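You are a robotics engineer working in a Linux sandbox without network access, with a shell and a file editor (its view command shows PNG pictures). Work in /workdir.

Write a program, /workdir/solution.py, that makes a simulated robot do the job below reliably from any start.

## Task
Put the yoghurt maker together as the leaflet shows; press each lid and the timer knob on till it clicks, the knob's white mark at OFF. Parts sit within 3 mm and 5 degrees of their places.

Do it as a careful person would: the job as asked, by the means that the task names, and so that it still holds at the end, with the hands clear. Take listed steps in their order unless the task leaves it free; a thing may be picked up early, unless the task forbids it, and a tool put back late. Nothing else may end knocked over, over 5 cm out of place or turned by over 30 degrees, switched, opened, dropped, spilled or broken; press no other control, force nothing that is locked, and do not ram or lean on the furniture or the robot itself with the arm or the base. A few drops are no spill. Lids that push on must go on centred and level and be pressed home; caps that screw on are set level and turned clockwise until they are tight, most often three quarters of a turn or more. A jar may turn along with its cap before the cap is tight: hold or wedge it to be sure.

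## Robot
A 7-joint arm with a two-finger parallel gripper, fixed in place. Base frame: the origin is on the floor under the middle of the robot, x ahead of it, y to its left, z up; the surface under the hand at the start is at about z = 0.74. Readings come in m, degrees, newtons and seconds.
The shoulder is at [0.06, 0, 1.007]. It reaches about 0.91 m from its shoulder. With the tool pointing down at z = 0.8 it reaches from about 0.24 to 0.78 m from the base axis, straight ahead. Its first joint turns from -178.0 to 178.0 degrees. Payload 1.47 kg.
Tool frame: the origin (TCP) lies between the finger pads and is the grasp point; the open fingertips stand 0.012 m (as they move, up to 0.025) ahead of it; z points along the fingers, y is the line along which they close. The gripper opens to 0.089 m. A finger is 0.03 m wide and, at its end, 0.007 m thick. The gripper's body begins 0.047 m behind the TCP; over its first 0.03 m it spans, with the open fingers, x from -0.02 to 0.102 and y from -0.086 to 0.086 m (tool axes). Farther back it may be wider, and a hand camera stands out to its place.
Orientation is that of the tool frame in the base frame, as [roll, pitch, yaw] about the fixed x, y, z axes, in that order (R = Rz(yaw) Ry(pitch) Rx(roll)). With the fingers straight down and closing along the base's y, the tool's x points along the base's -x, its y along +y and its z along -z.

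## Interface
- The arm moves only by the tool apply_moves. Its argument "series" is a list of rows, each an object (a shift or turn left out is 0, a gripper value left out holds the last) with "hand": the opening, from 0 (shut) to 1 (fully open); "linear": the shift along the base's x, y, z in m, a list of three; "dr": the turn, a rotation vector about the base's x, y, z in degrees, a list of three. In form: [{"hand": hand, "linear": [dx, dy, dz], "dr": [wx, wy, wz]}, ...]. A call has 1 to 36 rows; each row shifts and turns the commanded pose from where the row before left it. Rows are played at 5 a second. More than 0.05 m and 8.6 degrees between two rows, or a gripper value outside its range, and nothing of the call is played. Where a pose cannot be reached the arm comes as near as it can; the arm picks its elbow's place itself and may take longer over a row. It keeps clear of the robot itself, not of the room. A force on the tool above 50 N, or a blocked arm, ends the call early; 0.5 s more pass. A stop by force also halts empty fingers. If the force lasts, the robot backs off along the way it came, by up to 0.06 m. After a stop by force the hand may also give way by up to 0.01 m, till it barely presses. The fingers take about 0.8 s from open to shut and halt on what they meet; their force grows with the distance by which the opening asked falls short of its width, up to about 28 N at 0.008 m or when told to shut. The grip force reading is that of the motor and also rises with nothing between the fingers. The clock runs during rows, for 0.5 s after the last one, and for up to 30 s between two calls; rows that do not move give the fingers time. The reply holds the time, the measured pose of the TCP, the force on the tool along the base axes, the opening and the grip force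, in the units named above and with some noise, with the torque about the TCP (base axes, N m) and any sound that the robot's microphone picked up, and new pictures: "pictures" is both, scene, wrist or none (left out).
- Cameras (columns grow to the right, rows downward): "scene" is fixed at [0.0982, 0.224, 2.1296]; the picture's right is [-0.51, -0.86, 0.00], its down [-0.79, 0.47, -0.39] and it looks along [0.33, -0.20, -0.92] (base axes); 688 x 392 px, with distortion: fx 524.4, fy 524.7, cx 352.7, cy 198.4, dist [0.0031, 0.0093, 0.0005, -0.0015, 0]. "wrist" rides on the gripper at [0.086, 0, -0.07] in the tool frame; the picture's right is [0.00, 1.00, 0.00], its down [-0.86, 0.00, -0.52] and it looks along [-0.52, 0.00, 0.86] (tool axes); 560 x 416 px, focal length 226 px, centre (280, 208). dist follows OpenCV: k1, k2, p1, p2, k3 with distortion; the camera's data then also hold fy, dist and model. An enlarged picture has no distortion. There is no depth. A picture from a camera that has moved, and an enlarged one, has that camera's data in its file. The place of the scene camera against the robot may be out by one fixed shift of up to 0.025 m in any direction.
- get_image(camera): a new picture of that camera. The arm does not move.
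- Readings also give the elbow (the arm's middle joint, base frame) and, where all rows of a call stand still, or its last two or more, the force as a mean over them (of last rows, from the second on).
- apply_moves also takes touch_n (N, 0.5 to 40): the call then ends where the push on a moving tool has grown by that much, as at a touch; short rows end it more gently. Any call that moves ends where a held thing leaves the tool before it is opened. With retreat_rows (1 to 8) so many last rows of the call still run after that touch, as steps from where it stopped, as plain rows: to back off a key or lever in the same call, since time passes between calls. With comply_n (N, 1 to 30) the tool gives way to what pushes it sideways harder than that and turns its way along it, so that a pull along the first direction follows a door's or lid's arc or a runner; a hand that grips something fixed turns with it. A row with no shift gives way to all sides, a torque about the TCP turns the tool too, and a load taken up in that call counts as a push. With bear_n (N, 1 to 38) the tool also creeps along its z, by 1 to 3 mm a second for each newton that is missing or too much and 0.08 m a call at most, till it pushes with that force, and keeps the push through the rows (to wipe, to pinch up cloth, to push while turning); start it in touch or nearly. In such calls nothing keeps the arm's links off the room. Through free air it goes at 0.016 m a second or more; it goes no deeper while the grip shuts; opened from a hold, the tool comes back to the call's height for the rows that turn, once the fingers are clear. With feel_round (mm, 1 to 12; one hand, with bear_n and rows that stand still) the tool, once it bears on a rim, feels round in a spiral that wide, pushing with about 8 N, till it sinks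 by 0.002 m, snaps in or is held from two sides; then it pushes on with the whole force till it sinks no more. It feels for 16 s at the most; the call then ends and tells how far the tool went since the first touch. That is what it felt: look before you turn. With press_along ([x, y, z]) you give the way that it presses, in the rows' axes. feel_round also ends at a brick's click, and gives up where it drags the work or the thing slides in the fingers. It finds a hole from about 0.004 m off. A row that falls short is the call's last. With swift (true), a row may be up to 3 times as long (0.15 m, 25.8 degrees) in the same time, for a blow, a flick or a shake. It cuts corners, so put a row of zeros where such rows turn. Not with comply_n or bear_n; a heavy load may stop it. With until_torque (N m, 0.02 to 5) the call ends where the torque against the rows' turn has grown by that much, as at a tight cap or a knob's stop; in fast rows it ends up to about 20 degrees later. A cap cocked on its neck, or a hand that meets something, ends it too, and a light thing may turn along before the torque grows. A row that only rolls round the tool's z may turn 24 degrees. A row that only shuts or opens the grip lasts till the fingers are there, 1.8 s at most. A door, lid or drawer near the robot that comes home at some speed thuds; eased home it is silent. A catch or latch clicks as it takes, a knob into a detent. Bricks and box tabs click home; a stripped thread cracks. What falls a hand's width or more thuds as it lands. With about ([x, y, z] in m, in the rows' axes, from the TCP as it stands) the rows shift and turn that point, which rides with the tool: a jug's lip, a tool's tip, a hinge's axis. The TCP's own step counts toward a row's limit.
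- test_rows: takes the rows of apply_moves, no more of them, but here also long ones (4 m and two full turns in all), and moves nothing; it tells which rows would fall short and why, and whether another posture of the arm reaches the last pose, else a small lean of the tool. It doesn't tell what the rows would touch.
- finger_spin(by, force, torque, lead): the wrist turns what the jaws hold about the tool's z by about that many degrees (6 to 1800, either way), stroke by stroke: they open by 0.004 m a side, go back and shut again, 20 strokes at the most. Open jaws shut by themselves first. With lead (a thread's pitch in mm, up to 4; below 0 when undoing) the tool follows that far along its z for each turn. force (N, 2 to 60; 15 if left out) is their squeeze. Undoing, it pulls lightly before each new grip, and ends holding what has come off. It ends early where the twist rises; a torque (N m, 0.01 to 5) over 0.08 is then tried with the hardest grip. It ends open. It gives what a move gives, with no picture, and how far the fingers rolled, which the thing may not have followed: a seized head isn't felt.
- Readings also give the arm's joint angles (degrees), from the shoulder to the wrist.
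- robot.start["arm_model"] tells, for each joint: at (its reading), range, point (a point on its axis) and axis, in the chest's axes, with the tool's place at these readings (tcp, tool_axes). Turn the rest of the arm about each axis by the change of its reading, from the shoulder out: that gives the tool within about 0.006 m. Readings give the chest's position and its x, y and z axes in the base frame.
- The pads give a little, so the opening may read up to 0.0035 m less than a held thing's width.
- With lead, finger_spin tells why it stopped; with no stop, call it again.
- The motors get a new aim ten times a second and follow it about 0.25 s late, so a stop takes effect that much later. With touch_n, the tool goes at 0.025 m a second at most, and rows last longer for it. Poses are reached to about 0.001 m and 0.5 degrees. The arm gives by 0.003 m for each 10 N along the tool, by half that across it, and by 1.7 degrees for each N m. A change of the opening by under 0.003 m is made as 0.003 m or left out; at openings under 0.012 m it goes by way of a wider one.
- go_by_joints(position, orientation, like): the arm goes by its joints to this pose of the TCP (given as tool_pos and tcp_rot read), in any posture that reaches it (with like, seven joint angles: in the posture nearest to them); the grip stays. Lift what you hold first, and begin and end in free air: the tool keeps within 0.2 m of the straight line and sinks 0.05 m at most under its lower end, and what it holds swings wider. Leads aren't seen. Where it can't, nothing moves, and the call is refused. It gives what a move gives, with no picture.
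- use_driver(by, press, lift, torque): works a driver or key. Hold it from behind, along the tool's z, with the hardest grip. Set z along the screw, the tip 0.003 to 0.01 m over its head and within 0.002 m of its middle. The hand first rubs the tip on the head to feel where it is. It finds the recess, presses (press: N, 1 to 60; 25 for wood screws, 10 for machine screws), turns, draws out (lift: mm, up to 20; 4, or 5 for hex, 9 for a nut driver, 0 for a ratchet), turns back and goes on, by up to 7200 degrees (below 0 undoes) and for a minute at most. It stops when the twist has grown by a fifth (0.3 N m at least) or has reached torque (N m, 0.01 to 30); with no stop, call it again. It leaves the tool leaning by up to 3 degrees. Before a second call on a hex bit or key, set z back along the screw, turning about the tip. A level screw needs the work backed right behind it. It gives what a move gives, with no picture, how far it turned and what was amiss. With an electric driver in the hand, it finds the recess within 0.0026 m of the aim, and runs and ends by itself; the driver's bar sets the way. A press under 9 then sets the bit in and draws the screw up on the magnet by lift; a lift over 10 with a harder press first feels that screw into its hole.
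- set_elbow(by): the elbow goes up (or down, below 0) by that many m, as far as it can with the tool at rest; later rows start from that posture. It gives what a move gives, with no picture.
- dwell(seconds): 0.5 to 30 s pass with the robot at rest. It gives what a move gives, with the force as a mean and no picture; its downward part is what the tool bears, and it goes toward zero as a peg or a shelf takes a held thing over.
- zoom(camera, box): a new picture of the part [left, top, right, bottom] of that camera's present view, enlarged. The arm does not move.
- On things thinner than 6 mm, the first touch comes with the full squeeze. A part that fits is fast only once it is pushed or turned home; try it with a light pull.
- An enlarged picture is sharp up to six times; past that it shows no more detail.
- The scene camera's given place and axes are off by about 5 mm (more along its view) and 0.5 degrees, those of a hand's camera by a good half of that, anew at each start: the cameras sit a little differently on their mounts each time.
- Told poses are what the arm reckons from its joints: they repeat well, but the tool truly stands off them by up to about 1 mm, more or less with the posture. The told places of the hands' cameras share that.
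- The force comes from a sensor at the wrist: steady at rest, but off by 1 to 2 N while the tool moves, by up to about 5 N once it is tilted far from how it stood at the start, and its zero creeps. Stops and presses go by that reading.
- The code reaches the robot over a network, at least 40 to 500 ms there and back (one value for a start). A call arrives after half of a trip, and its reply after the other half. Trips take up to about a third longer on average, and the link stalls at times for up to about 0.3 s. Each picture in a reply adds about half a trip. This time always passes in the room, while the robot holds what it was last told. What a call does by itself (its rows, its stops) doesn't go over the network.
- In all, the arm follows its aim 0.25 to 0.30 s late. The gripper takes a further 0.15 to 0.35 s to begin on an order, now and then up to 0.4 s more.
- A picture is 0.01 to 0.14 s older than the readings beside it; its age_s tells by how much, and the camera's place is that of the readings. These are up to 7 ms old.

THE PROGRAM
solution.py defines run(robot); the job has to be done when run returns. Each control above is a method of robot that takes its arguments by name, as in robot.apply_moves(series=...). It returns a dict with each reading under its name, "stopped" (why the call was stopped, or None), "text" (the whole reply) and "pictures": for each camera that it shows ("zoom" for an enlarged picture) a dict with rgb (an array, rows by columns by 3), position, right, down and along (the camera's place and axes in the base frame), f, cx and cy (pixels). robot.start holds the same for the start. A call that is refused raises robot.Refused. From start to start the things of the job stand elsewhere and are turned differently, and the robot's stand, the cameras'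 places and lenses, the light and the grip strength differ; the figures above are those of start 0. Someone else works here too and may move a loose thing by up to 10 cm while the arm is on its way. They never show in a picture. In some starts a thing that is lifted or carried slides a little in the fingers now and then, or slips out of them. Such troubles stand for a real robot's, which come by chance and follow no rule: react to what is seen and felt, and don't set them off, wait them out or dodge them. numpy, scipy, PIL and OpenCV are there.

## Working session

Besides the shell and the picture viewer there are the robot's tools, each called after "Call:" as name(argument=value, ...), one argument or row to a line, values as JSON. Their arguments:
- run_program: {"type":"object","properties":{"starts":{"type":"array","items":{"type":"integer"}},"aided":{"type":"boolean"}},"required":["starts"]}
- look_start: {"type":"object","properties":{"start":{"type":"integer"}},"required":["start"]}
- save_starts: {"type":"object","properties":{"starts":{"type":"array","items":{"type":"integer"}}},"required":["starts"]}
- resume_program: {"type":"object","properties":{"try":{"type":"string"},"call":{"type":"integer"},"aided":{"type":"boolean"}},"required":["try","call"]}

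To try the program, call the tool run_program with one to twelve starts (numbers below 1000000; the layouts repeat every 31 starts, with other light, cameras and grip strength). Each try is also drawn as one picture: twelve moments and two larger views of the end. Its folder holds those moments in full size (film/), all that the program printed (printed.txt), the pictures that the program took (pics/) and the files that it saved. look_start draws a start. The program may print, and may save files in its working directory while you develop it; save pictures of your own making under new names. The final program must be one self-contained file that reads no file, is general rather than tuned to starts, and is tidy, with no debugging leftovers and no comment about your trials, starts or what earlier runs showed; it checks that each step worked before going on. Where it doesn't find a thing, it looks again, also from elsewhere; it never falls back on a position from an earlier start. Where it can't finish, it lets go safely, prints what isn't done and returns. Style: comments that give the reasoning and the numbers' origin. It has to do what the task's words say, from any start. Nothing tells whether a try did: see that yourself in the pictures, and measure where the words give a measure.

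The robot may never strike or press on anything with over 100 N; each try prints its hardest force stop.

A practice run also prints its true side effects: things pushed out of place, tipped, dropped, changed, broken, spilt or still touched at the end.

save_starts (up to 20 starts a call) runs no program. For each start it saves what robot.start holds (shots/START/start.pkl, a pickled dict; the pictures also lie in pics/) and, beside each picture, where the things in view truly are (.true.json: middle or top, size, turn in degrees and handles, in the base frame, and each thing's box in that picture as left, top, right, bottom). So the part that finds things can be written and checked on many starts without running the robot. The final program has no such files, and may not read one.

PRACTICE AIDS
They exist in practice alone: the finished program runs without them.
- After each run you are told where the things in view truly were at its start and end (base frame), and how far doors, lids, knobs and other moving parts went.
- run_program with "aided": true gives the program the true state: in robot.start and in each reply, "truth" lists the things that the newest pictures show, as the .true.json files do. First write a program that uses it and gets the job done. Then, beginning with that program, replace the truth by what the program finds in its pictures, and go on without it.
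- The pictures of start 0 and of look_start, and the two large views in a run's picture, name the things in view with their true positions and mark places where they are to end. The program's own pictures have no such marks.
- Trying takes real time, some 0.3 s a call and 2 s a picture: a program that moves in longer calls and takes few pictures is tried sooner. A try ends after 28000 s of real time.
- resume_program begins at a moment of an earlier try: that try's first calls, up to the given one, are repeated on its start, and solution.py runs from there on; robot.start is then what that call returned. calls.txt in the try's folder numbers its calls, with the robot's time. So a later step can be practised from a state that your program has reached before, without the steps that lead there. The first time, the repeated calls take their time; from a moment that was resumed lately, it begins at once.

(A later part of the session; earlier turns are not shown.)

```bash
cd /workdir && cat src/a_head.py src/b_vision.py
```

```text
"""Puts the yoghurt maker together in the leaflet's order.

The leaflet's steps: 1 base, 2 rack (one hole facing the timer), 3 five jars,
4 five lids, 5 dome, 6 timer knob (mark at OFF).

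The hand camera does all the measuring. It is first calibrated on the base.
Parts are found by colour and then located by fitting their outlines, both on
the table and again in the fingers just before they are set in.

Lengths are in metres and angles in degrees. A pose is a 4 x 4 matrix; that of
a part has its origin in the middle of the part's foot and z up its axis.
"""
from contextlib import suppress
from dataclasses import dataclass
from functools import cache, cached_property

import cv2
import numpy as np
from scipy import ndimage
from scipy.spatial.transform import Rotation

MM = 0.001
UP = np.array([0.0, 0.0, 1.0])

# ------------------------------------------------------------------ the kit
# All sizes of the kit are measured on the parts, in calibrated close pictures.

TABLE_GUESS = 0.74      # the task's "about"; the calibration measures it

# The base's x axis points from the bowl's middle to the timer's spindle.
RIM_RADIUS, RIM_EDGE = 109.2 * MM, 64.6 * MM
BOWL_FLOOR = 34 * MM
DOME_LEDGE = 58 * MM
DIAL_HEIGHT = 36 * MM
SPINDLE = np.array([135, 0, 48]) * MM       # its top
# Print on the dial: middle of the ink (x, y) and half its extent, in mm.
DIAL_WORDS = np.array([
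    [134.8, -23.6, 2.5, 7.5],       # OFF
    [158.3, -0.1, 2.2, 12.0],       # HOURS
    [143.1, 21.9, 3.0, 5.0],        # 12
    [127.4, 22.0, 3.0, 5.0],        # 10
    [115.2, 11.4, 3.0, 2.0],        # 8
    [112.2, -4.15, 3.0, 2.0],       # 6
]) * MM
OFF_BEARING = -90.0     # of the word OFF, seen from the spindle, in the base's axes

# The rack's x axis points at one of its five holes.
RACK_RADIUS, RACK_TOP = 96.85 * MM, 21.2 * MM
HOLE_CIRCLE, HOLE_RADIUS = 63 * MM, 27.7 * MM
JARS = 5
LID_SEAT = 60 * MM      # a lid's foot over its jar's
KNOB_SEAT = 37.5 * MM


@dataclass(frozen=True)
class Kind:
    """One kind of loose part."""
    name: str
    count: int
    outline: tuple      # (radius, height) in mm of the round body that is fitted
    solid: tuple        # (radius, top) in mm of the cylinders that the hand must miss
    band: tuple         # (from, to): the heights in mm between which the pads may bear
    width: float        # across that band
    tips: float         # height of the fingertips over its foot in the usual grip
    period: float       # the turn after which it looks the same; 5 stands for round

    @property
    def radius(self):
        return self.solid[0][0] * MM

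    @property
    def height(self):
        return self.solid[-1][1] * MM

    @property
    def middle(self):
        """Of the body that is fitted, in the part's frame."""
        return UP * (RACK_TOP if not self.outline else (self.outline[0][1] + self.outline[-1][1]) / 2 * MM)

    @property
    def rolls(self):
        """The small parts can come to rest on their side or upside down."""
        return len(self.solid) == 1


RACK = Kind("rack", 1, (), ((97, 22), (9, 80)), (30, 78), 16 * MM, 48 * MM, 72)
JAR = Kind("jar", JARS, ((25.3, 0), (26.95, 3.4), (26.95, 54.3), (24, 70)),
           ((27, 70),), (16, 54), 54 * MM, 38 * MM, 5)
LID = Kind("lid", JARS, ((28.7, 0), (28.85, 13.2), (28.05, 14)),
           ((29.5, 14),), (1, 13), 59 * MM, 3.5 * MM, 5)
DOME = Kind("dome", 1, ((15.85, 72.3), (15.8, 94.9), (9, 98)),
            ((103.5, 62), (95, 75), (15.5, 98)), (76, 95), 31 * MM, 79 * MM, 5)
KNOB = Kind("knob", 1, ((14.4, 0), (13.55, 17.6), (13.05, 18.5)),
            ((14.2, 19),), (1, 17), 28 * MM, 4.5 * MM, 360)
KINDS = (RACK, JAR, LID, DOME, KNOB)

# ------------------------------------------------------------------ the robot

SHOULDER = np.array([0.06, 0.0])
FULL_GAP = 88.8 * MM
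# The hand camera's nominal place and its right, down and along axes (tool frame).
CAMERA_PLACE = np.array([0.0864, 0.0, -0.0695])
CAMERA_AXES = np.array([[0, 1, 0], [-0.856, 0, -0.517], [-0.517, 0, 0.856]])
CAMERA_AXES = CAMERA_AXES / np.linalg.norm(CAMERA_AXES, axis=1, keepdims=True)


class Trouble(Exception):
    """A step did not work; it may be tried again."""


# ------------------------------------------------------------------ geometry

def wrap(angle, period=360.0):
    return (angle + period / 2) % period - period / 2


def turn(vector):
    return Rotation.from_rotvec(vector, degrees=True).as_matrix()


def turn_between(new, old):
    return Rotation.from_matrix(new[:3, :3] @ old[:3, :3].T).as_rotvec(degrees=True)


def make_pose(place, axes=None):
    pose = np.eye(4)
    pose[:3, 3] = place
    if axes is not None:
        pose[:3, :3] = axes
    return pose


def upright(place, yaw=0.0):
    return make_pose(place, turn(UP * yaw))


def shifted(pose, shift):
    return make_pose(pose[:3, 3] + shift, pose[:3, :3])


def carry(pose, points):
    """Points given in a pose's own frame, in the frame around it."""
    return np.asarray(points) @ pose[:3, :3].T + pose[:3, 3]


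def heading(vector):
    return np.degrees(np.arctan2(vector[1], vector[0]))


def yaw_of(pose):
    return heading(pose[:, 0])


def lean_of(pose):
    return np.degrees(np.arccos(np.clip(pose[2, 2], -1, 1)))


def apart(a, b):
    """Horizontal distance between two poses."""
    return np.linalg.norm(a[:2, 3] - b[:2, 3])


def bearing(place):
    """Direction of a place as seen from the shoulder."""
    return heading(place[:2] - SHOULDER)


def hand_axes(yaw, tilt=0.0):
    """Fingers down, the camera on the side `yaw`; they lean to that side by `tilt`."""
    return turn(UP * yaw) @ turn([0, -tilt, 0]) @ np.diag([1.0, -1.0, -1.0])


def aimed_at(point, axes, distance):
    """The tool's pose that shows a point in the clear upper part of the hand camera's picture."""
    return make_pose(point - axes @ (CAMERA_PLACE + distance * (CAMERA_AXES[2] - 0.25 * CAMERA_AXES[1])), axes)


def circle(count):
    angles = np.arange(count) * 2 * np.pi / count
    return np.stack([np.cos(angles), np.sin(angles), np.zeros(count)], 1)


def hull_of(kind, pose):
    """Points round the edges of a part's cylinders."""
    return carry(pose, np.concatenate([circle(24) * radius + UP * z
                                       for radius, top in kind.solid for z in (0, top)]) * MM)


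def settled(kind, pose, table):
    """The pose in which a part comes to rest on the table: upright, on its side or upside down."""
    axis, middle = pose[:3, 2], carry(pose, kind.middle)
    rest = axis * ([1, 1, 0] if abs(axis[2]) < 0.7 else UP)
    axes = Rotation.align_vectors(rest, axis)[0].as_matrix() @ pose[:3, :3]
    pose = make_pose(middle - axes @ kind.middle, axes)
    return shifted(pose, UP * (table - hull_of(kind, pose)[:, 2].min()))


def on_table(kind, pose, table):
    return np.abs(hull_of(kind, pose) - hull_of(kind, settled(kind, pose, table))).max() < MM


def least_squares(residuals, start, spread, scale, rounds=5):
    """Gauss-Newton with Cauchy weights of that scale and a prior of that spread."""
    start, spread = np.asarray(start, float), np.asarray(spread, float)
    x, unit = start.copy(), np.eye(len(start))
    for _ in range(rounds):
        r = residuals(x)
        slope = np.stack([residuals(x + e * spread * 1e-3) - r for e in unit], 1) * 1e3
        weight = 1 / (scale ** 2 + r ** 2)
        x -= spread * np.linalg.solve(slope.T @ (slope * weight[:, None]) + unit,
                                      slope.T @ (weight * r) + (x - start) / spread)
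    return x


# ------------------------------------------------------------------ the hand's shape

def fingertip(gap):
    """How far the fingertips stand ahead of the TCP.

    They swing on 55 mm links; the curve agrees with touches on the table at
    four openings (12.6 mm when open, 25 mm when nearly shut).
    """
    sideways = (35.5 * MM - (FULL_GAP - gap) / 2) / (55 * MM)
    return -29.6 * MM + 55 * MM * np.sqrt(1 - sideways ** 2)


def finger_boxes(gap):
    """Boxes (low corner, high corner) round both fingers and their links."""
    tip, half = fingertip(gap) / MM, gap / 2 / MM
    left = [((-15, half, tip - 17), (15, half + 7, tip)),
            ((-15, half, tip - 36), (15, half + 14, tip - 17)),
            ((-19, half, tip - 50), (19, half + 23, tip - 36)),
            ((-20, half / 2, -100), (20, half + 42, tip - 50))]
    return np.array(left + [np.array(box) * [1, -1, 1] for box in left]) * MM


# Camera, gripper body and wrist, generously; the task gives the camera's side.
BODY_BOXES = np.array([((20, -50, -125), (102, 50, -47)),
                       ((-40, -55, -160), (40, 55, -72)),
                       ((-48, -48, -300), (48, 48, -160))]) * MM


def box_points(box, spacing):
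    """A lattice over a box's faces."""
    lines = [np.linspace(a, b, int(abs(b - a) / spacing) + 2) for a, b in zip(*box)]
    points = np.stack(np.meshgrid(*lines), -1).reshape(-1, 3)
    return points[((points == box[0]) | (points == box[1])).any(1)]


# ------------------------------------------------------------------ pictures

class Picture:
    """A picture of the hand camera, with the camera's corrected place."""

    def __init__(self, data, mount, gap, table_colour=None):
        self.rgb = data["rgb"].astype(np.float32)
        self.size = np.array(self.rgb.shape[1::-1])
        self.focal, self.centre = data["f"], np.array([data["cx"], data["cy"]])
        told = Rotation.from_matrix([data["right"], data["down"], data["along"]]).as_matrix()
        axes = told.T @ CAMERA_AXES
        self.tool = make_pose(data["position"] - axes @ CAMERA_PLACE, axes)
        self.gap = gap
        self.remount(mount)

        # Ratios of colours don't change with shade, and against the blue table
        # they don't change with the colour cast either. White lies at warm
        # +0.145 and tint 0, the glass at tint +0.02 to +0.07, the green parts at
        # tint +0.6, the lids at warm +0.8.
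        self.smooth = cv2.GaussianBlur(self.rgb, (0, 0), 1.0)
        red, green, blue = np.moveaxis(np.log(self.smooth + 4), -1, 0)
        colour = np.stack([(red - blue) / 2, green - (red + blue) / 2])
        self.light = (red + green + blue) / 3
        self.table_colour = self._table_colour(colour) if table_colour is None else table_colour
        self.warm, self.tint = colour - self.table_colour[:, None, None]

    def _table_colour(self, colour):
        """The table is the bluest thing that fills much of a wide view."""
        lit = colour[:, self.light > np.median(self.light) - 0.5]
        return np.median(lit[:, lit[0] < np.percentile(lit[0], 10) + 0.05], axis=1)

    def remount(self, mount):
        """`mount`: the camera's shift and turn off its nominal place (tool axes)."""
        self.eye = carry(self.tool, CAMERA_PLACE + mount[:3])
        self.axes = CAMERA_AXES @ (self.tool[:3, :3] @ turn(mount[3:])).T

    def project(self, points):
        seen = (points - self.eye) @ self.axes.T
        return self.centre + self.focal * seen[..., :2] / np.maximum(seen[..., 2:], 1e-3)

    def pixel_size(self, point):
        return (point - self.eye) @ self.axes[2] / self.focal

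    def sample(self, image, pixels, outside=0.0):
        at = (pixels - 0.5).astype(np.float32)      # pixel centres lie at +0.5
        flat = at.reshape(len(at), -1, 2)
        values = cv2.remap(image.astype(np.float32), flat[..., 0], flat[..., 1],
                           cv2.INTER_LINEAR, borderValue=outside)
        return values.reshape(at.shape[:-1])

    @cached_property
    def clear(self):
        """Where the view is not blocked by the hand itself."""
        mask = np.ones(self.rgb.shape[:2], np.uint8)
        for box in finger_boxes(self.gap):
            corners = self.project(carry(self.tool, box_points(box, 1.0)))
            cv2.fillConvexPoly(mask, cv2.convexHull(np.int32(corners.clip(-1e4, 1e4))), 0)
        # The camera's own bracket cuts the view off from 35 degrees below its axis on.
        mask[max(0, int(self.centre[1] + 0.7 * self.focal)):] = 0
        mask[:2], mask[-2:], mask[:, :2], mask[:, -2:] = 0, 0, 0, 0
        return mask

    def hide(self, kind, pose):
        """Takes a part in the foreground out of the clear view."""
        points = np.concatenate([circle(48) * (kind.radius + MM) + UP * z
                                 for z in (0, kind.solid[0][1] * MM)])
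        pixels = self.project(carry(pose, points)).clip(-1e4, 1e4)
        cv2.fillConvexPoly(self.clear, cv2.convexHull(np.int32(pixels)), 0)

    @cached_property
    def masks(self):
        """Which pixels have the colour of the table and of each part."""
        plain = np.abs(self.tint) < 0.12
        blue = plain & (self.warm < 0.08) & (self.clear > 0)
        light = self.light - np.median(self.light[blue] if blue.any() else self.light)
        dark = light < -0.7
        green = (self.tint > 0.3) & (self.warm < 0.4)
        return {"table": blue & ~dark,
                "white": plain & (self.warm > 0.09) & (light > -0.5),
                "rack": green, "dome": green,
                "lid": (self.warm > 0.45) & (self.tint > 0.15),
                "knob": (plain & (self.warm > 0.05)) * (-light / 0.5).clip(0, 1),
                "jar": np.where(plain & ~dark, self.tint / 0.04, 0).clip(-1, 1)}

    def evidence(self, name):
        """+1 where a pixel looks like this part, -1 where not, 0 where it can't tell.

        Glass in front of the rack has a tint of 0.1 to 0.2, the bare rack 0.3 or more.
        """
        if name == "jar":
            image = np.minimum((self.tint - 0.02) / 0.015, (0.27 - self.tint) / 0.05)
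            image[self.smooth.max(-1) > 235] = 0        # the lamps' glints
        elif name == "lid":
            image = (self.warm - 0.28) / 0.08           # through glass a lid is half as warm
        elif name == "dome":
            image = (self.tint - 0.42) / 0.06           # the handle has 0.55, the rack under the dome 0.35
        else:
            image = 2.0 * self.masks[name] - 1
        return np.float32(image.clip(-1, 1) * self.clear)

    def contrast(self, name):
        """An image that is higher on this part than beside it.

        It is linear in the pixel values where it can be, so that an edge lies
        halfway down the step, and scaled so that a plain edge is a step of 1.
        """
        red, green, blue = np.moveaxis(self.smooth, -1, 0)
        if name == "jar":       # greener than the table, less green than the rack
            return np.minimum(self.tint / 0.02, (0.45 - self.tint) / 0.1)
        if name == "lid":
            return ((red + green) / 2 - blue) / 40
        if name == "knob":
            return -(red + green + blue) / 100
        if name == "base":
            return (red - blue * np.exp(2 * self.table_colour[0])) / 20
        return (green - (red + blue) / 2) / 20


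# ------------------------------------------------------------------ finding parts

CELL = 3 * MM
GRID = np.stack(np.meshgrid(np.arange(0.15, 1.05, CELL), np.arange(-0.8, 0.8, CELL),
< truncated lines 372-548 >
...* normals) > 0.99
    return points[free], normals[free]


def drop_across(picture, image, pixels, normals):
    """How far the image falls over 3 px outward."""
    return (picture.sample(image, pixels - 1.5 * normals, np.nan)
            - picture.sample(image, pixels + 1.5 * normals, np.nan))


def best_shift(picture, image, pixels, normals, reach):
    """The shift of a whole outline that lays most of it on edges, faint or strong."""
    best = np.zeros(2)
    for span in (reach, reach / 8):
        steps = np.linspace(-span, span, 25)
        shifts = best + np.stack(np.meshgrid(steps, steps), -1).reshape(-1, 2)
        blurred = cv2.GaussianBlur(image, (0, 0), max(0.5, span / 16))
        drop = drop_across(picture, blurred, pixels + shifts[:, None], normals * max(1, span / 16))
        best = shifts[np.tanh(2 * np.nan_to_num(drop)).sum(1).argmax()]
    return best


def trace(picture, image, pixels, normals, span):
    """The steepest fall along each normal: where it is, and whether it is a real edge."""
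    steps = np.arange(-span, span + 0.25, 0.5)
    across = normals[:, None]
    drop = np.nan_to_num(drop_across(picture, image, pixels[:, None] + across * steps[:, None], across))
    drop = ndimage.gaussian_filter1d(drop, 1.0, axis=1, mode="nearest")
    peak, rows = drop.argmax(1), np.arange(len(drop))
    inner = peak.clip(1, len(steps) - 2)
    before, top, after = (drop[rows, inner + k] for k in (-1, 0, 1))
    nudge = ((after - before) / (2 * (2 * top - before - after) + 1e-9)).clip(-1, 1)
    return pixels + normals * (steps[inner] + 0.5 * nudge)[:, None], (top > 0.25) & (peak == inner)


class Edges:
    """The edges that a picture shows near a part's outline; `reach` lets the whole outline shift first."""

    def __init__(self, picture, kind, pose, span, reach):
        points, normals = outline(picture, kind, pose)
        pixels, real = picture.project(carry(pose, points)), np.zeros(len(points), bool)
        if len(points) >= 20:
            image = picture.contrast(kind.name if kind else "base")
            if reach:
                size = picture.pixel_size(carry(pose, points).mean(0))
                pixels += best_shift(picture, image, pixels, normals, reach / size)
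            pixels, real = trace(picture, image, pixels, normals, span)
        self.picture, self.sought = picture, len(points)
        self.points, self.normals, self.pixels = points[real], normals[real], pixels[real]

    def misses(self, pose):
        return ((self.picture.project(carry(pose, self.points)) - self.pixels) * self.normals).sum(1)


def support_of(edges, pose):
    """The share of the outline that lies within 1.5 px of an edge."""
    return sum(np.sum(np.abs(e.misses(pose)) < 1.5) for e in edges) / max(20, sum(e.sought for e in edges))


def fit_outline(pictures, kind, guess, spread, axes=None, reach=8 * MM):
    """Moves a part's model onto its edges in the pictures; returns its pose and its support.

    `spread`: how far it may shift (m) along, and turn about, each of `axes`.
    """
    axes = np.eye(3) if axes is None else axes
    pivot = carry(guess, UP * (kind.tips if kind else 0))

    def moved(x):
        swing = turn(axes @ x[3:])
        return make_pose(pivot + axes @ x[:3] + swing @ (guess[:3, 3] - pivot), swing @ guess[:3, :3])

    pose = guess
    for stage, span in enumerate((5, 4, 2.5, 2.5)):
        edges = [Edges(picture, kind, pose, span, reach * (stage == 0)) for picture in pictures]
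        pose = moved(least_squares(lambda x: np.concatenate([e.misses(moved(x)) for e in edges]),
                                   np.zeros(6), np.maximum(spread, 1e-6), 1.5 if stage == 0 else 0.8, 8))
    return pose, support_of(edges, pose)


def read_dial(picture, base, reach):
    """Finds the dial's words: their numbers in DIAL_WORDS and their places in the picture."""
    step = 0.2 * MM
    line = np.arange(-0.04 - reach, 0.04 + reach, step)
    x, y = np.meshgrid(SPINDLE[0] + line, line, indexing="ij")
    pixels = picture.project(carry(base, np.dstack([x, y, np.full_like(x, DIAL_HEIGHT)])))
    grey = picture.sample(picture.rgb[..., 1], pixels)
    clear = picture.sample(picture.clear, pixels)
    # Ink is what is darker than its surroundings and under 3 mm thick.
    paper = cv2.morphologyEx(cv2.GaussianBlur(grey, (0, 0), 1), cv2.MORPH_CLOSE, np.ones((15, 15)))
    ink = (1 - grey / np.maximum(paper, 1) - 0.05).clip(0) * clear

    def window(word, margin):
        return (np.abs(x - word[0]) < word[2] + margin) & (np.abs(y - word[1]) < word[3] + margin)

    pattern = sum(2.0 * window(word, 0) - window(word, 2 * MM) for word in DIAL_WORDS)
    border = int(reach / step)
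    match = cv2.matchTemplate(np.float32(ink), np.float32(pattern[border:-border, border:-border]), cv2.TM_CCORR)
    offset = (np.array(np.unravel_index(match.argmax(), match.shape)) - border) * step
    numbers, places = [], []
    for number, word in enumerate(DIAL_WORDS):
        word = word + np.append(offset, [0, 0])
        for _ in range(3):
            inside = window(word, 1.2 * MM)
            weight = ink * inside + 1e-9
            word[:2] = np.average(x, weights=weight), np.average(y, weights=weight)
        # A word counts if it is wholly in view, with bare white dial round it.
        frame = window(word, 2 * MM) & ~inside
        if (inside.any() and clear[inside].min() > 0.99 and ink[inside].mean() > 0.015
                and ink[frame].mean() < 0.15 * ink[inside].mean()
                and np.abs(word[:2] - DIAL_WORDS[number, :2] - offset).max() < 2 * MM):
            numbers.append(number)
            places.append(picture.project(carry(base, [word[0], word[1], DIAL_HEIGHT])))
    return numbers, np.reshape(places, (-1, 2))


def fit_base(pictures, base, mount, spread, reach=10 * MM):
    """Fits the base's rim and dial in all pictures, and the camera's mount along with them.

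    `spread`: how far off the base's x, y, z and yaw and the mount's six values may be.
    Returns the base's pose, the mount, the share of the rim on edges and the
    number of words that agree.
    """
    start = np.concatenate([base[:3, 3], [yaw_of(base)], mount])
    spread = np.maximum(spread, 1e-7)
    words = np.column_stack([DIAL_WORDS[:, :2], np.full(len(DIAL_WORDS), DIAL_HEIGHT)])

    def base_for(x):
        for picture in pictures:
            picture.remount(x[4:])
        return upright(x[:3], x[3])

    def word_misses(base):
        return np.concatenate([picture.project(carry(base, words[numbers])) - places
                               for picture, (numbers, places) in zip(pictures, dials)])

    def residuals(x):
        base = base_for(x)      # a word is as telling as five edge points
        return np.concatenate([e.misses(base) for e in edges] + [word_misses(base).ravel()] * 5)

    base = base_for(start)
    for stage, span in enumerate((6, 4, 2.5)):
        edges = [Edges(picture, None, base, span, reach * (stage == 0)) for picture in pictures]
        dials = [read_dial(picture, base, reach if stage < 2 else 3 * MM) for picture in pictures]
        x = least_squares(residuals, start, spread, (3, 1.5, 0.8)[stage], 8)
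        base = base_for(x)
    return base, x[4:], support_of(edges, base), int(np.sum(np.linalg.norm(word_misses(base), axis=1) < 2.5))


def read_mark(picture, knob):
    """The knob's pose, turned so that its x axis runs out along the white mark."""
    line = np.arange(-15, 15, 0.1) * MM
    x, y = np.meshgrid(line, line, indexing="ij")
    pixels = picture.project(carry(knob, np.dstack([x, y, np.full_like(x, 19 * MM)])))
    grey = picture.sample(picture.smooth.min(-1), pixels)
    top = (np.hypot(x, y) < 11.5 * MM) & (picture.sample(picture.clear, pixels) > 0.99)
    if not top.any() or grey[top].max() < 1.8 * np.median(grey[top]):
        return None
    labels, _ = ndimage.label(top & (grey > (grey[top].max() + np.median(grey[top])) / 2))
    mark = labels == labels[top][grey[top].argmax()]
    points = np.stack([x[mark], y[mark]], 1)
    _, sizes, directions = np.linalg.svd(points - points.mean(0), full_matrices=False)
    if len(points) < 500 or sizes[0] < 2 * sizes[1]:    # the mark is a bar, 2.4 x 11 mm
        return None
    direction = directions[0] * np.sign(directions[0] @ points.mean(0))
    return knob @ upright(np.zeros(3), heading(direction))


# ------------------------------------------------------------------ fallen parts

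@cache
def skin(kind):
    """Patches of equal area over a part's coloured surface: their middles and normals."""
    def spiral(count):      # the golden angle spreads points evenly
        angles = np.arange(count) * np.pi * (3 - np.sqrt(5))
        return np.stack([np.cos(angles), np.sin(angles), 0 * angles], 1), (np.arange(count)[:, None] + 0.5) / count

    if kind is RACK:
        outward, share = spiral(500)
        points = outward * np.sqrt(share) * RACK_RADIUS + UP * RACK_TOP
        points = points[np.linalg.norm(points[:, None] - hole_middles(np.eye(4)), axis=-1).min(1) > HOLE_RADIUS]
        return points, np.tile(UP, (len(points), 1))
    radii, heights = np.array(kind.outline).T * MM
    length = heights[-1] - heights[0]
    outward, share = spiral(int(300 * length / (length + radii[1])))
    levels = heights[0] + share * length
    points, normals = [outward * np.interp(levels, heights, radii) + UP * levels], [outward]
    outward, share = spiral((300 - len(outward)) // 2)
    for end in (0, -1):
        points.append(outward * np.sqrt(share) * radii[end] + UP * heights[end])
        normals.append(np.tile(UP, (len(outward), 1)))
    return np.concatenate(points), np.concatenate(normals)


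def fit_solid(pictures, kind, low, high):
    """Finds a part in any attitude, with its middle between two corners.

    It is laid so as to cover as much of its colour as it can in all pictures, and
    nothing else: the best of many random poses climb in ever smaller steps, and
    the worst drop out. Returns the pose and the mean evidence under it.
    """
    points, normals = skin(kind)
    middle, rng = points.mean(0), np.random.default_rng(0)
    points, size = points - middle, np.linalg.norm(points - middle, axis=1).max()
    evidence = [picture.evidence(kind.name) for picture in pictures]

    def rate(places, axes, blur):
        world, facing = places[:, None] + points @ axes.transpose(0, 2, 1), normals @ axes.transpose(0, 2, 1)
        covered, area = 0, 0
        for picture, image in zip(pictures, evidence):
            rays = picture.eye - world
            seen = np.abs((facing * rays).sum(-1)) / (rays ** 2).sum(-1) ** 1.5     # a patch's solid angle
            image = cv2.GaussianBlur(image, (0, 0), blur / picture.pixel_size(high))
            covered, area = covered + (seen * picture.sample(image, picture.project(world))).sum(1), area + seen.sum(1)
        return covered, area

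    places, axes = rng.uniform(low, high, (8000, 3)), Rotation.random(8000, rng).as_matrix()
    score, area = rate(places, axes, 4 * MM)
    for step, count in zip(np.geomspace(8, 0.3, 24) * MM, np.geomspace(150, 6, 24).astype(int)):
        best = np.argsort(-score)[:count]
        jumps = rng.normal(size=(count, 16, 6)) * step
        jumps[:, 0] = 0
        places = (places[best, None] + jumps[..., :3]).reshape(-1, 3).clip(low, high)
        axes = turn(np.degrees(jumps[..., 3:].reshape(-1, 3) / size)) @ axes[best].repeat(16, 0)
        score, area = rate(places, axes, max(step / 2, size / 30))
        best = score.reshape(count, 16).argmax(1) + 16 * np.arange(count)
        places, axes, score, area = places[best], axes[best], score[best], area[best]
    best = score.argmax()
    return make_pose(places[best] - axes[best] @ middle, axes[best]), score[best] / area[best]




def right_way(picture, kind, pose):
    """Above 0 if the end that faces the camera looks as it should, below 0 if like the other end."""
    view = picture.eye - carry(pose, kind.middle)
    facing = view @ pose[:3, 2] / np.linalg.norm(view)
    disc = np.concatenate([circle(60) * share for share in (0.2, 0.4, 0.57, 0.72, 0.85)])
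    pixels = picture.project(carry(pose, disc * kind.radius + UP * kind.height * (facing > 0)))
    clear = picture.sample(picture.clear, pixels) > 0.99
    if kind not in (LID, KNOB) or abs(facing) < 0.2 or clear.mean() < 0.7:
        return 0.0
    light, (x, y) = picture.sample(picture.light, pixels)[clear], disc[clear, :2].T
    if kind is KNOB:        # the mark is over twice as bright as the knob
        top = light.max() - np.median(light) > 0.6
    else:                   # a lid's top is lit evenly to within 7%; its hollow has shadows of 11% and more
        terms = np.stack([x ** 0, x, y, x * x, y * y, x * y], 1)
        top = np.std(light - terms @ np.linalg.lstsq(terms, light, rcond=None)[0]) < 0.09
    return facing if top else -facing


def find_fallen(pictures, kind, low, high, table):
    """The pose of a part that may lie in any way, with its middle between two corners, or None.

    Its colour gives the place and roughly the axis. The outlines then choose
    between that pose, its reverse, and the ways of resting on the table there.
    """
    rough, evidence = fit_solid(pictures, kind, low, high)
    note("solid", kind.name, carry(rough, kind.middle) / MM, lean_of(rough), evidence)
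    if evidence < 0.3:
        return None
    middle = carry(rough, kind.middle)

    def turned(axes):
        return make_pose(middle - axes @ kind.middle, axes)

    tilted = [rough, turned(rough[:3, :3] @ turn([180, 0, 0]))]
    level = [turned(np.eye(3)), turned(turn([180, 0, 0]))]
    if kind is KNOB:        # it is nearly as long as wide, so its colour doesn't show its axis
        level += [turned(turn(UP * yaw) @ turn([0, 90, 0])) for yaw in range(0, 360, 30)]
        tilted += level
    elif kind is DOME:      # nor does this one's handle
        tilted = level
    else:
        level = tilted
    guesses = [(pose, [3 * MM] * 3 + [8, 8, 8], 0.0) for pose in tilted]
    # Resting is the likelier way, and fits with less freedom, so it gets a lead.
    guesses += [(pose, [3 * MM, 3 * MM, 0, 0, 0, 10], 0.15) for pose in (settled(kind, p, table) for p in level)
                if np.linalg.norm(carry(pose, kind.middle) - middle) < 10 * MM]
    best, found = -np.inf, None
    for guess, spread, lead in guesses:
        if kind.rolls or lean_of(guess) < 60:
            pose, support = fit_outline(pictures, kind, guess, spread, reach=6 * MM)
            if support < 0.45:      # glass before the rack and other glass has no clean outline
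                if lead or kind is not JAR:
                    continue
                pose, support = guess, 0.3
            score = support + lead + 0.07 * pose[2, 2] + 0.2 * sum(right_way(p, kind, pose) for p in pictures)
            note("  guess", lean_of(guess), lean_of(pose), lead, support, score)
            if score > best:
                best, found = score, pose
    return found
```

```bash
cd /workdir && sed -n 115,305p src/b_vision.py
```

```text
            return (red - blue * np.exp(2 * self.table_colour[0])) / 20
        return (green - (red + blue) / 2) / 20


# ------------------------------------------------------------------ finding parts

CELL = 3 * MM
GRID = np.stack(np.meshgrid(np.arange(0.15, 1.05, CELL), np.arange(-0.8, 0.8, CELL),
                            indexing="ij"), -1)     # all that the arm can reach


class TopView:
    """Several pictures laid over each other as seen from straight above."""

    def __init__(self, pictures, table):
        self.pictures, self.table = pictures, table

    def layer(self, name, height):
        """A colour's share of each cell at that height, and where any picture sees."""
        points = np.dstack([GRID, np.full(GRID.shape[:2], self.table + height)])
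        total, seen = np.zeros((2,) + GRID.shape[:2], np.float32)
        for picture in self.pictures:
            pixels = picture.project(points)
            # Steep views smear tall things least, so they count most.
            rays = points - picture.eye
            weight = (rays[..., 2] ** 2 / (rays ** 2).sum(-1)) ** 3
            weight *= picture.sample(cv2.erode(picture.clear, np.ones((15, 15))), pixels)
            total += weight * picture.sample(picture.masks[name], pixels)
            seen += weight
        return total / np.maximum(seen, 1e-6), (seen > 1e-3).astype(np.float32)

    @staticmethod
    def mean(layer, inner, outer):
        """A layer's mean over a ring round each cell; 0 where under half is seen."""
        reach = int(outer / CELL) + 1
        distance = np.hypot(*np.mgrid[-reach:reach + 1, -reach:reach + 1]) * CELL
        ring = ((distance >= inner) & (distance <= outer)).astype(np.float32)
        total, seen = (cv2.filter2D(image, -1, ring / ring.sum(), borderType=cv2.BORDER_CONSTANT)
                       for image in layer)
        return np.where(seen > 0.5, total / np.maximum(seen, 0.5), 0)

    @cached_property
    def margin(self):
        """How far each cell lies inside the table's edge."""
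        blue = ndimage.binary_opening(self.layer("table", 0.0)[0] > 0.5, iterations=3)
        labels, count = ndimage.label(blue)
        top = np.zeros(blue.shape, np.uint8)
        if count:
            cells = np.argwhere(labels == 1 + np.bincount(labels[blue] - 1).argmax())
            cv2.fillConvexPoly(top, cv2.convexHull(np.int32(cells[:, ::-1])), 1)
        return ndimage.distance_transform_edt(np.pad(top, 1))[1:-1, 1:-1] * CELL

    def peaks(self, score, least, spacing, count):
        places = []
        score = cv2.GaussianBlur(score.astype(np.float32), (0, 0), 1.0)
        while len(places) < count and score.max() > least:
            near = np.linalg.norm(GRID - GRID.reshape(-1, 2)[score.argmax()], axis=-1) < spacing
            top = near & (score > 0.9 * score.max())
            places.append(np.append(GRID[top].mean(0), self.table))
            score[near] = 0
        return places

    def find_base(self, old=None):
        """A white ring with table round it; the timer sticks out on one side.

        Jars hide much of the ring, so a filled base is only sought near its old place.
        """
        white = self.layer("white", RIM_EDGE)
        table = self.layer("table", RIM_EDGE)
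        score = (self.mean(white, 0.095, 0.108) * self.mean(table, 0.114, 0.13)
                 * (1 - self.mean(table, 0, 0.095)))
        if old is not None:
            score *= np.linalg.norm(GRID - old[:2, 3], axis=-1) < 0.12
        for place in self.peaks(score, 0.15, 0.2, 1):
            white, table = self.layer("white", DIAL_HEIGHT), self.layer("table", DIAL_HEIGHT)
            # Only the timer has table on both its sides; the leaflet is wider.
            pod, free = self.mean(white, 0, 0.026), self.mean(table, 0, 0.012)
            yaws = np.arange(0.0, 360, 1)
            probes = np.array([[0.138, 0, 0], [0.145, 0.052, 0], [0.145, -0.052, 0]])
            cells = np.stack([carry(upright(place, yaw), probes)[:, :2] for yaw in yaws])
            cells = ((cells - GRID[0, 0]) / CELL).T
            fit = [ndimage.map_coordinates(image, cells[:, k], order=1)
                   for k, image in enumerate((pod, free, free))]
            fit = fit[0] * (fit[1] + fit[2])
            if fit.max() > 0.5:
                return upright(place, heading(circle(360)[fit > 0.9 * fit.max()].sum(0)))
        return None

    def find(self, kind, count, base, least):
        """Rough poses of the parts of one kind that are loose on the table.

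        Each is a patch of its colour and size. Table must show round it, which
        rules out the leaflet's drawings and whatever lies on other tables.
        `least` is the share of the patch that must have the colour.
        """
        # (height of the patch, its radius, the ring of table round it), in mm
        height, radius, inner, outer = np.array(
            {"rack": (21, 95, 103, 120), "jar": (35, 24, 42, 56), "lid": (12, 27, 36, 48),
             "dome": (88, 14, 28, 50), "knob": (12, 12, 22, 36)}[kind.name]) * MM
        own = self.layer(kind.name, height)
        score = self.mean(own, 0, radius) - self.mean(own, inner, outer).clip(0)
        score *= self.mean(self.layer("table", height), inner, outer) > 1.6 * least
        score *= self.margin > 25 * MM
        score *= np.linalg.norm(GRID - base[:2, 3], axis=-1) > RIM_RADIUS + radius / 2
        places = self.peaks(score, least, 1.7 * radius, count)
        return [upright(p, self._rack_yaw(own[0], p) if kind is RACK else 0) for p in places]

    @staticmethod
    def _rack_yaw(green, place):
        """The holes are the five dips in the green along their circle."""
        cells = (place[:2] + HOLE_CIRCLE * circle(120)[:, :2] - GRID[0, 0]) / CELL
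        wave = np.fft.fft(-ndimage.map_coordinates(green, cells.T, order=1))[JARS]
        return -np.degrees(np.angle(wave)) / JARS

    def find_leaflet(self, base):
        """The two ends of the leaflet's foot: the long straight edge of white near the base."""
        white, _ = self.layer("white", 0.0)
        local = carry(np.linalg.inv(base), np.dstack([GRID, GRID[..., 0]]))
        distance = np.linalg.norm(local[..., :2], axis=-1)
        behind = (white > 0.5) & (distance > 0.14) & (distance < 0.32) & (local[..., 0] < 0)
        labels, count = ndimage.label(ndimage.binary_opening(
            ndimage.binary_closing(behind, iterations=2), iterations=2))
        if not count:
            return None
        points = GRID[labels == 1 + np.bincount(labels[labels > 0] - 1).argmax()]
        hull = cv2.approxPolyDP(cv2.convexHull(np.float32(points)), 0.01, True)[:, 0]
        edges = [np.array(e) for e in zip(hull, np.roll(hull, 1, 0)) if np.linalg.norm(e[0] - e[1]) > 0.15]
        return min(edges, key=lambda e: np.linalg.norm(e.mean(0) - base[:2, 3]), default=None)


# ------------------------------------------------------------------ fitting outlines

def silhouette(picture, pose, profile, count=160):
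    """Points (in the part's frame) along a round body's outline, and its normals in the picture."""
    points = np.concatenate([circle(96) * r + UP * z for r, z in profile]) * MM
    pixels = picture.project(carry(pose, points))
    hull = cv2.convexHull(np.float32(pixels), returnPoints=False).ravel()
    points, pixels = points[np.append(hull, hull[0])], pixels[np.append(hull, hull[0])]
    sides = np.diff(pixels, axis=0)
    lengths = np.linalg.norm(sides, axis=1)
    marks = np.append(0, np.cumsum(lengths))
    along = (np.arange(count) + 0.5) * marks[-1] / count
    side = np.searchsorted(marks, along) - 1
    share = ((along - marks[side]) / lengths[side])[:, None]
    normals = sides[side][:, ::-1] * [1, -1] / lengths[side, None]
    normals *= np.sign(((pixels[side] - pixels.mean(0)) * normals).sum(1))[:, None]
    return points[side] * (1 - share) + points[side + 1] * share, normals


def brink(picture, pose, middle, radius, count):
    """The stretch of a circular edge whose wall is hidden, so that the top ends sharply.

    A negative radius stands for a hole.
    """
    outward = circle(count)
    points = middle + radius * outward
    world = carry(pose, points)
    pixels = picture.project(world)
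    along = picture.project(carry(pose, points + np.cross(UP, outward) * 1e-4)) - pixels
    normals = along[:, ::-1] * [1, -1] / np.linalg.norm(along, axis=1, keepdims=True)
    ahead = picture.project(carry(pose, points + outward * 1e-4)) - pixels
    normals *= np.sign((ahead * normals).sum(1))[:, None]
    hidden = ((picture.eye - world) * (outward @ pose[:3, :3].T)).sum(1) < 0
    return points[hidden], normals[hidden]


def hole_middles(rack):
    return carry(rack, HOLE_CIRCLE * circle(JARS))


def outline(picture, kind, pose):
    """The edges of a part (None: the base) that this picture can show."""
    if kind is None:
        pieces = [brink(picture, pose, UP * RIM_EDGE, RIM_RADIUS, 160)]
    elif kind is RACK:
        pieces = [brink(picture, pose, UP * RACK_TOP, RACK_RADIUS, 120)]
        pieces += [brink(picture, pose, middle + UP * RACK_TOP, -HOLE_RADIUS, 48)
                   for middle in hole_middles(np.eye(4))]
    else:
        pieces = [silhouette(picture, pose, kind.outline)]
    points, normals = (np.concatenate(column) for column in zip(*pieces))
    pixels = picture.project(carry(pose, points))
    free = np.ones(len(points), bool)
    for step in (-4, 4):
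        free &= picture.sample(picture.clear, pixels + step * normals) > 0.99
    return points[free], normals[free]


def drop_across(picture, image, pixels, normals):
    """How far the image falls over 3 px outward."""
    return (picture.sample(image, pixels - 1.5 * normals, np.nan)
```

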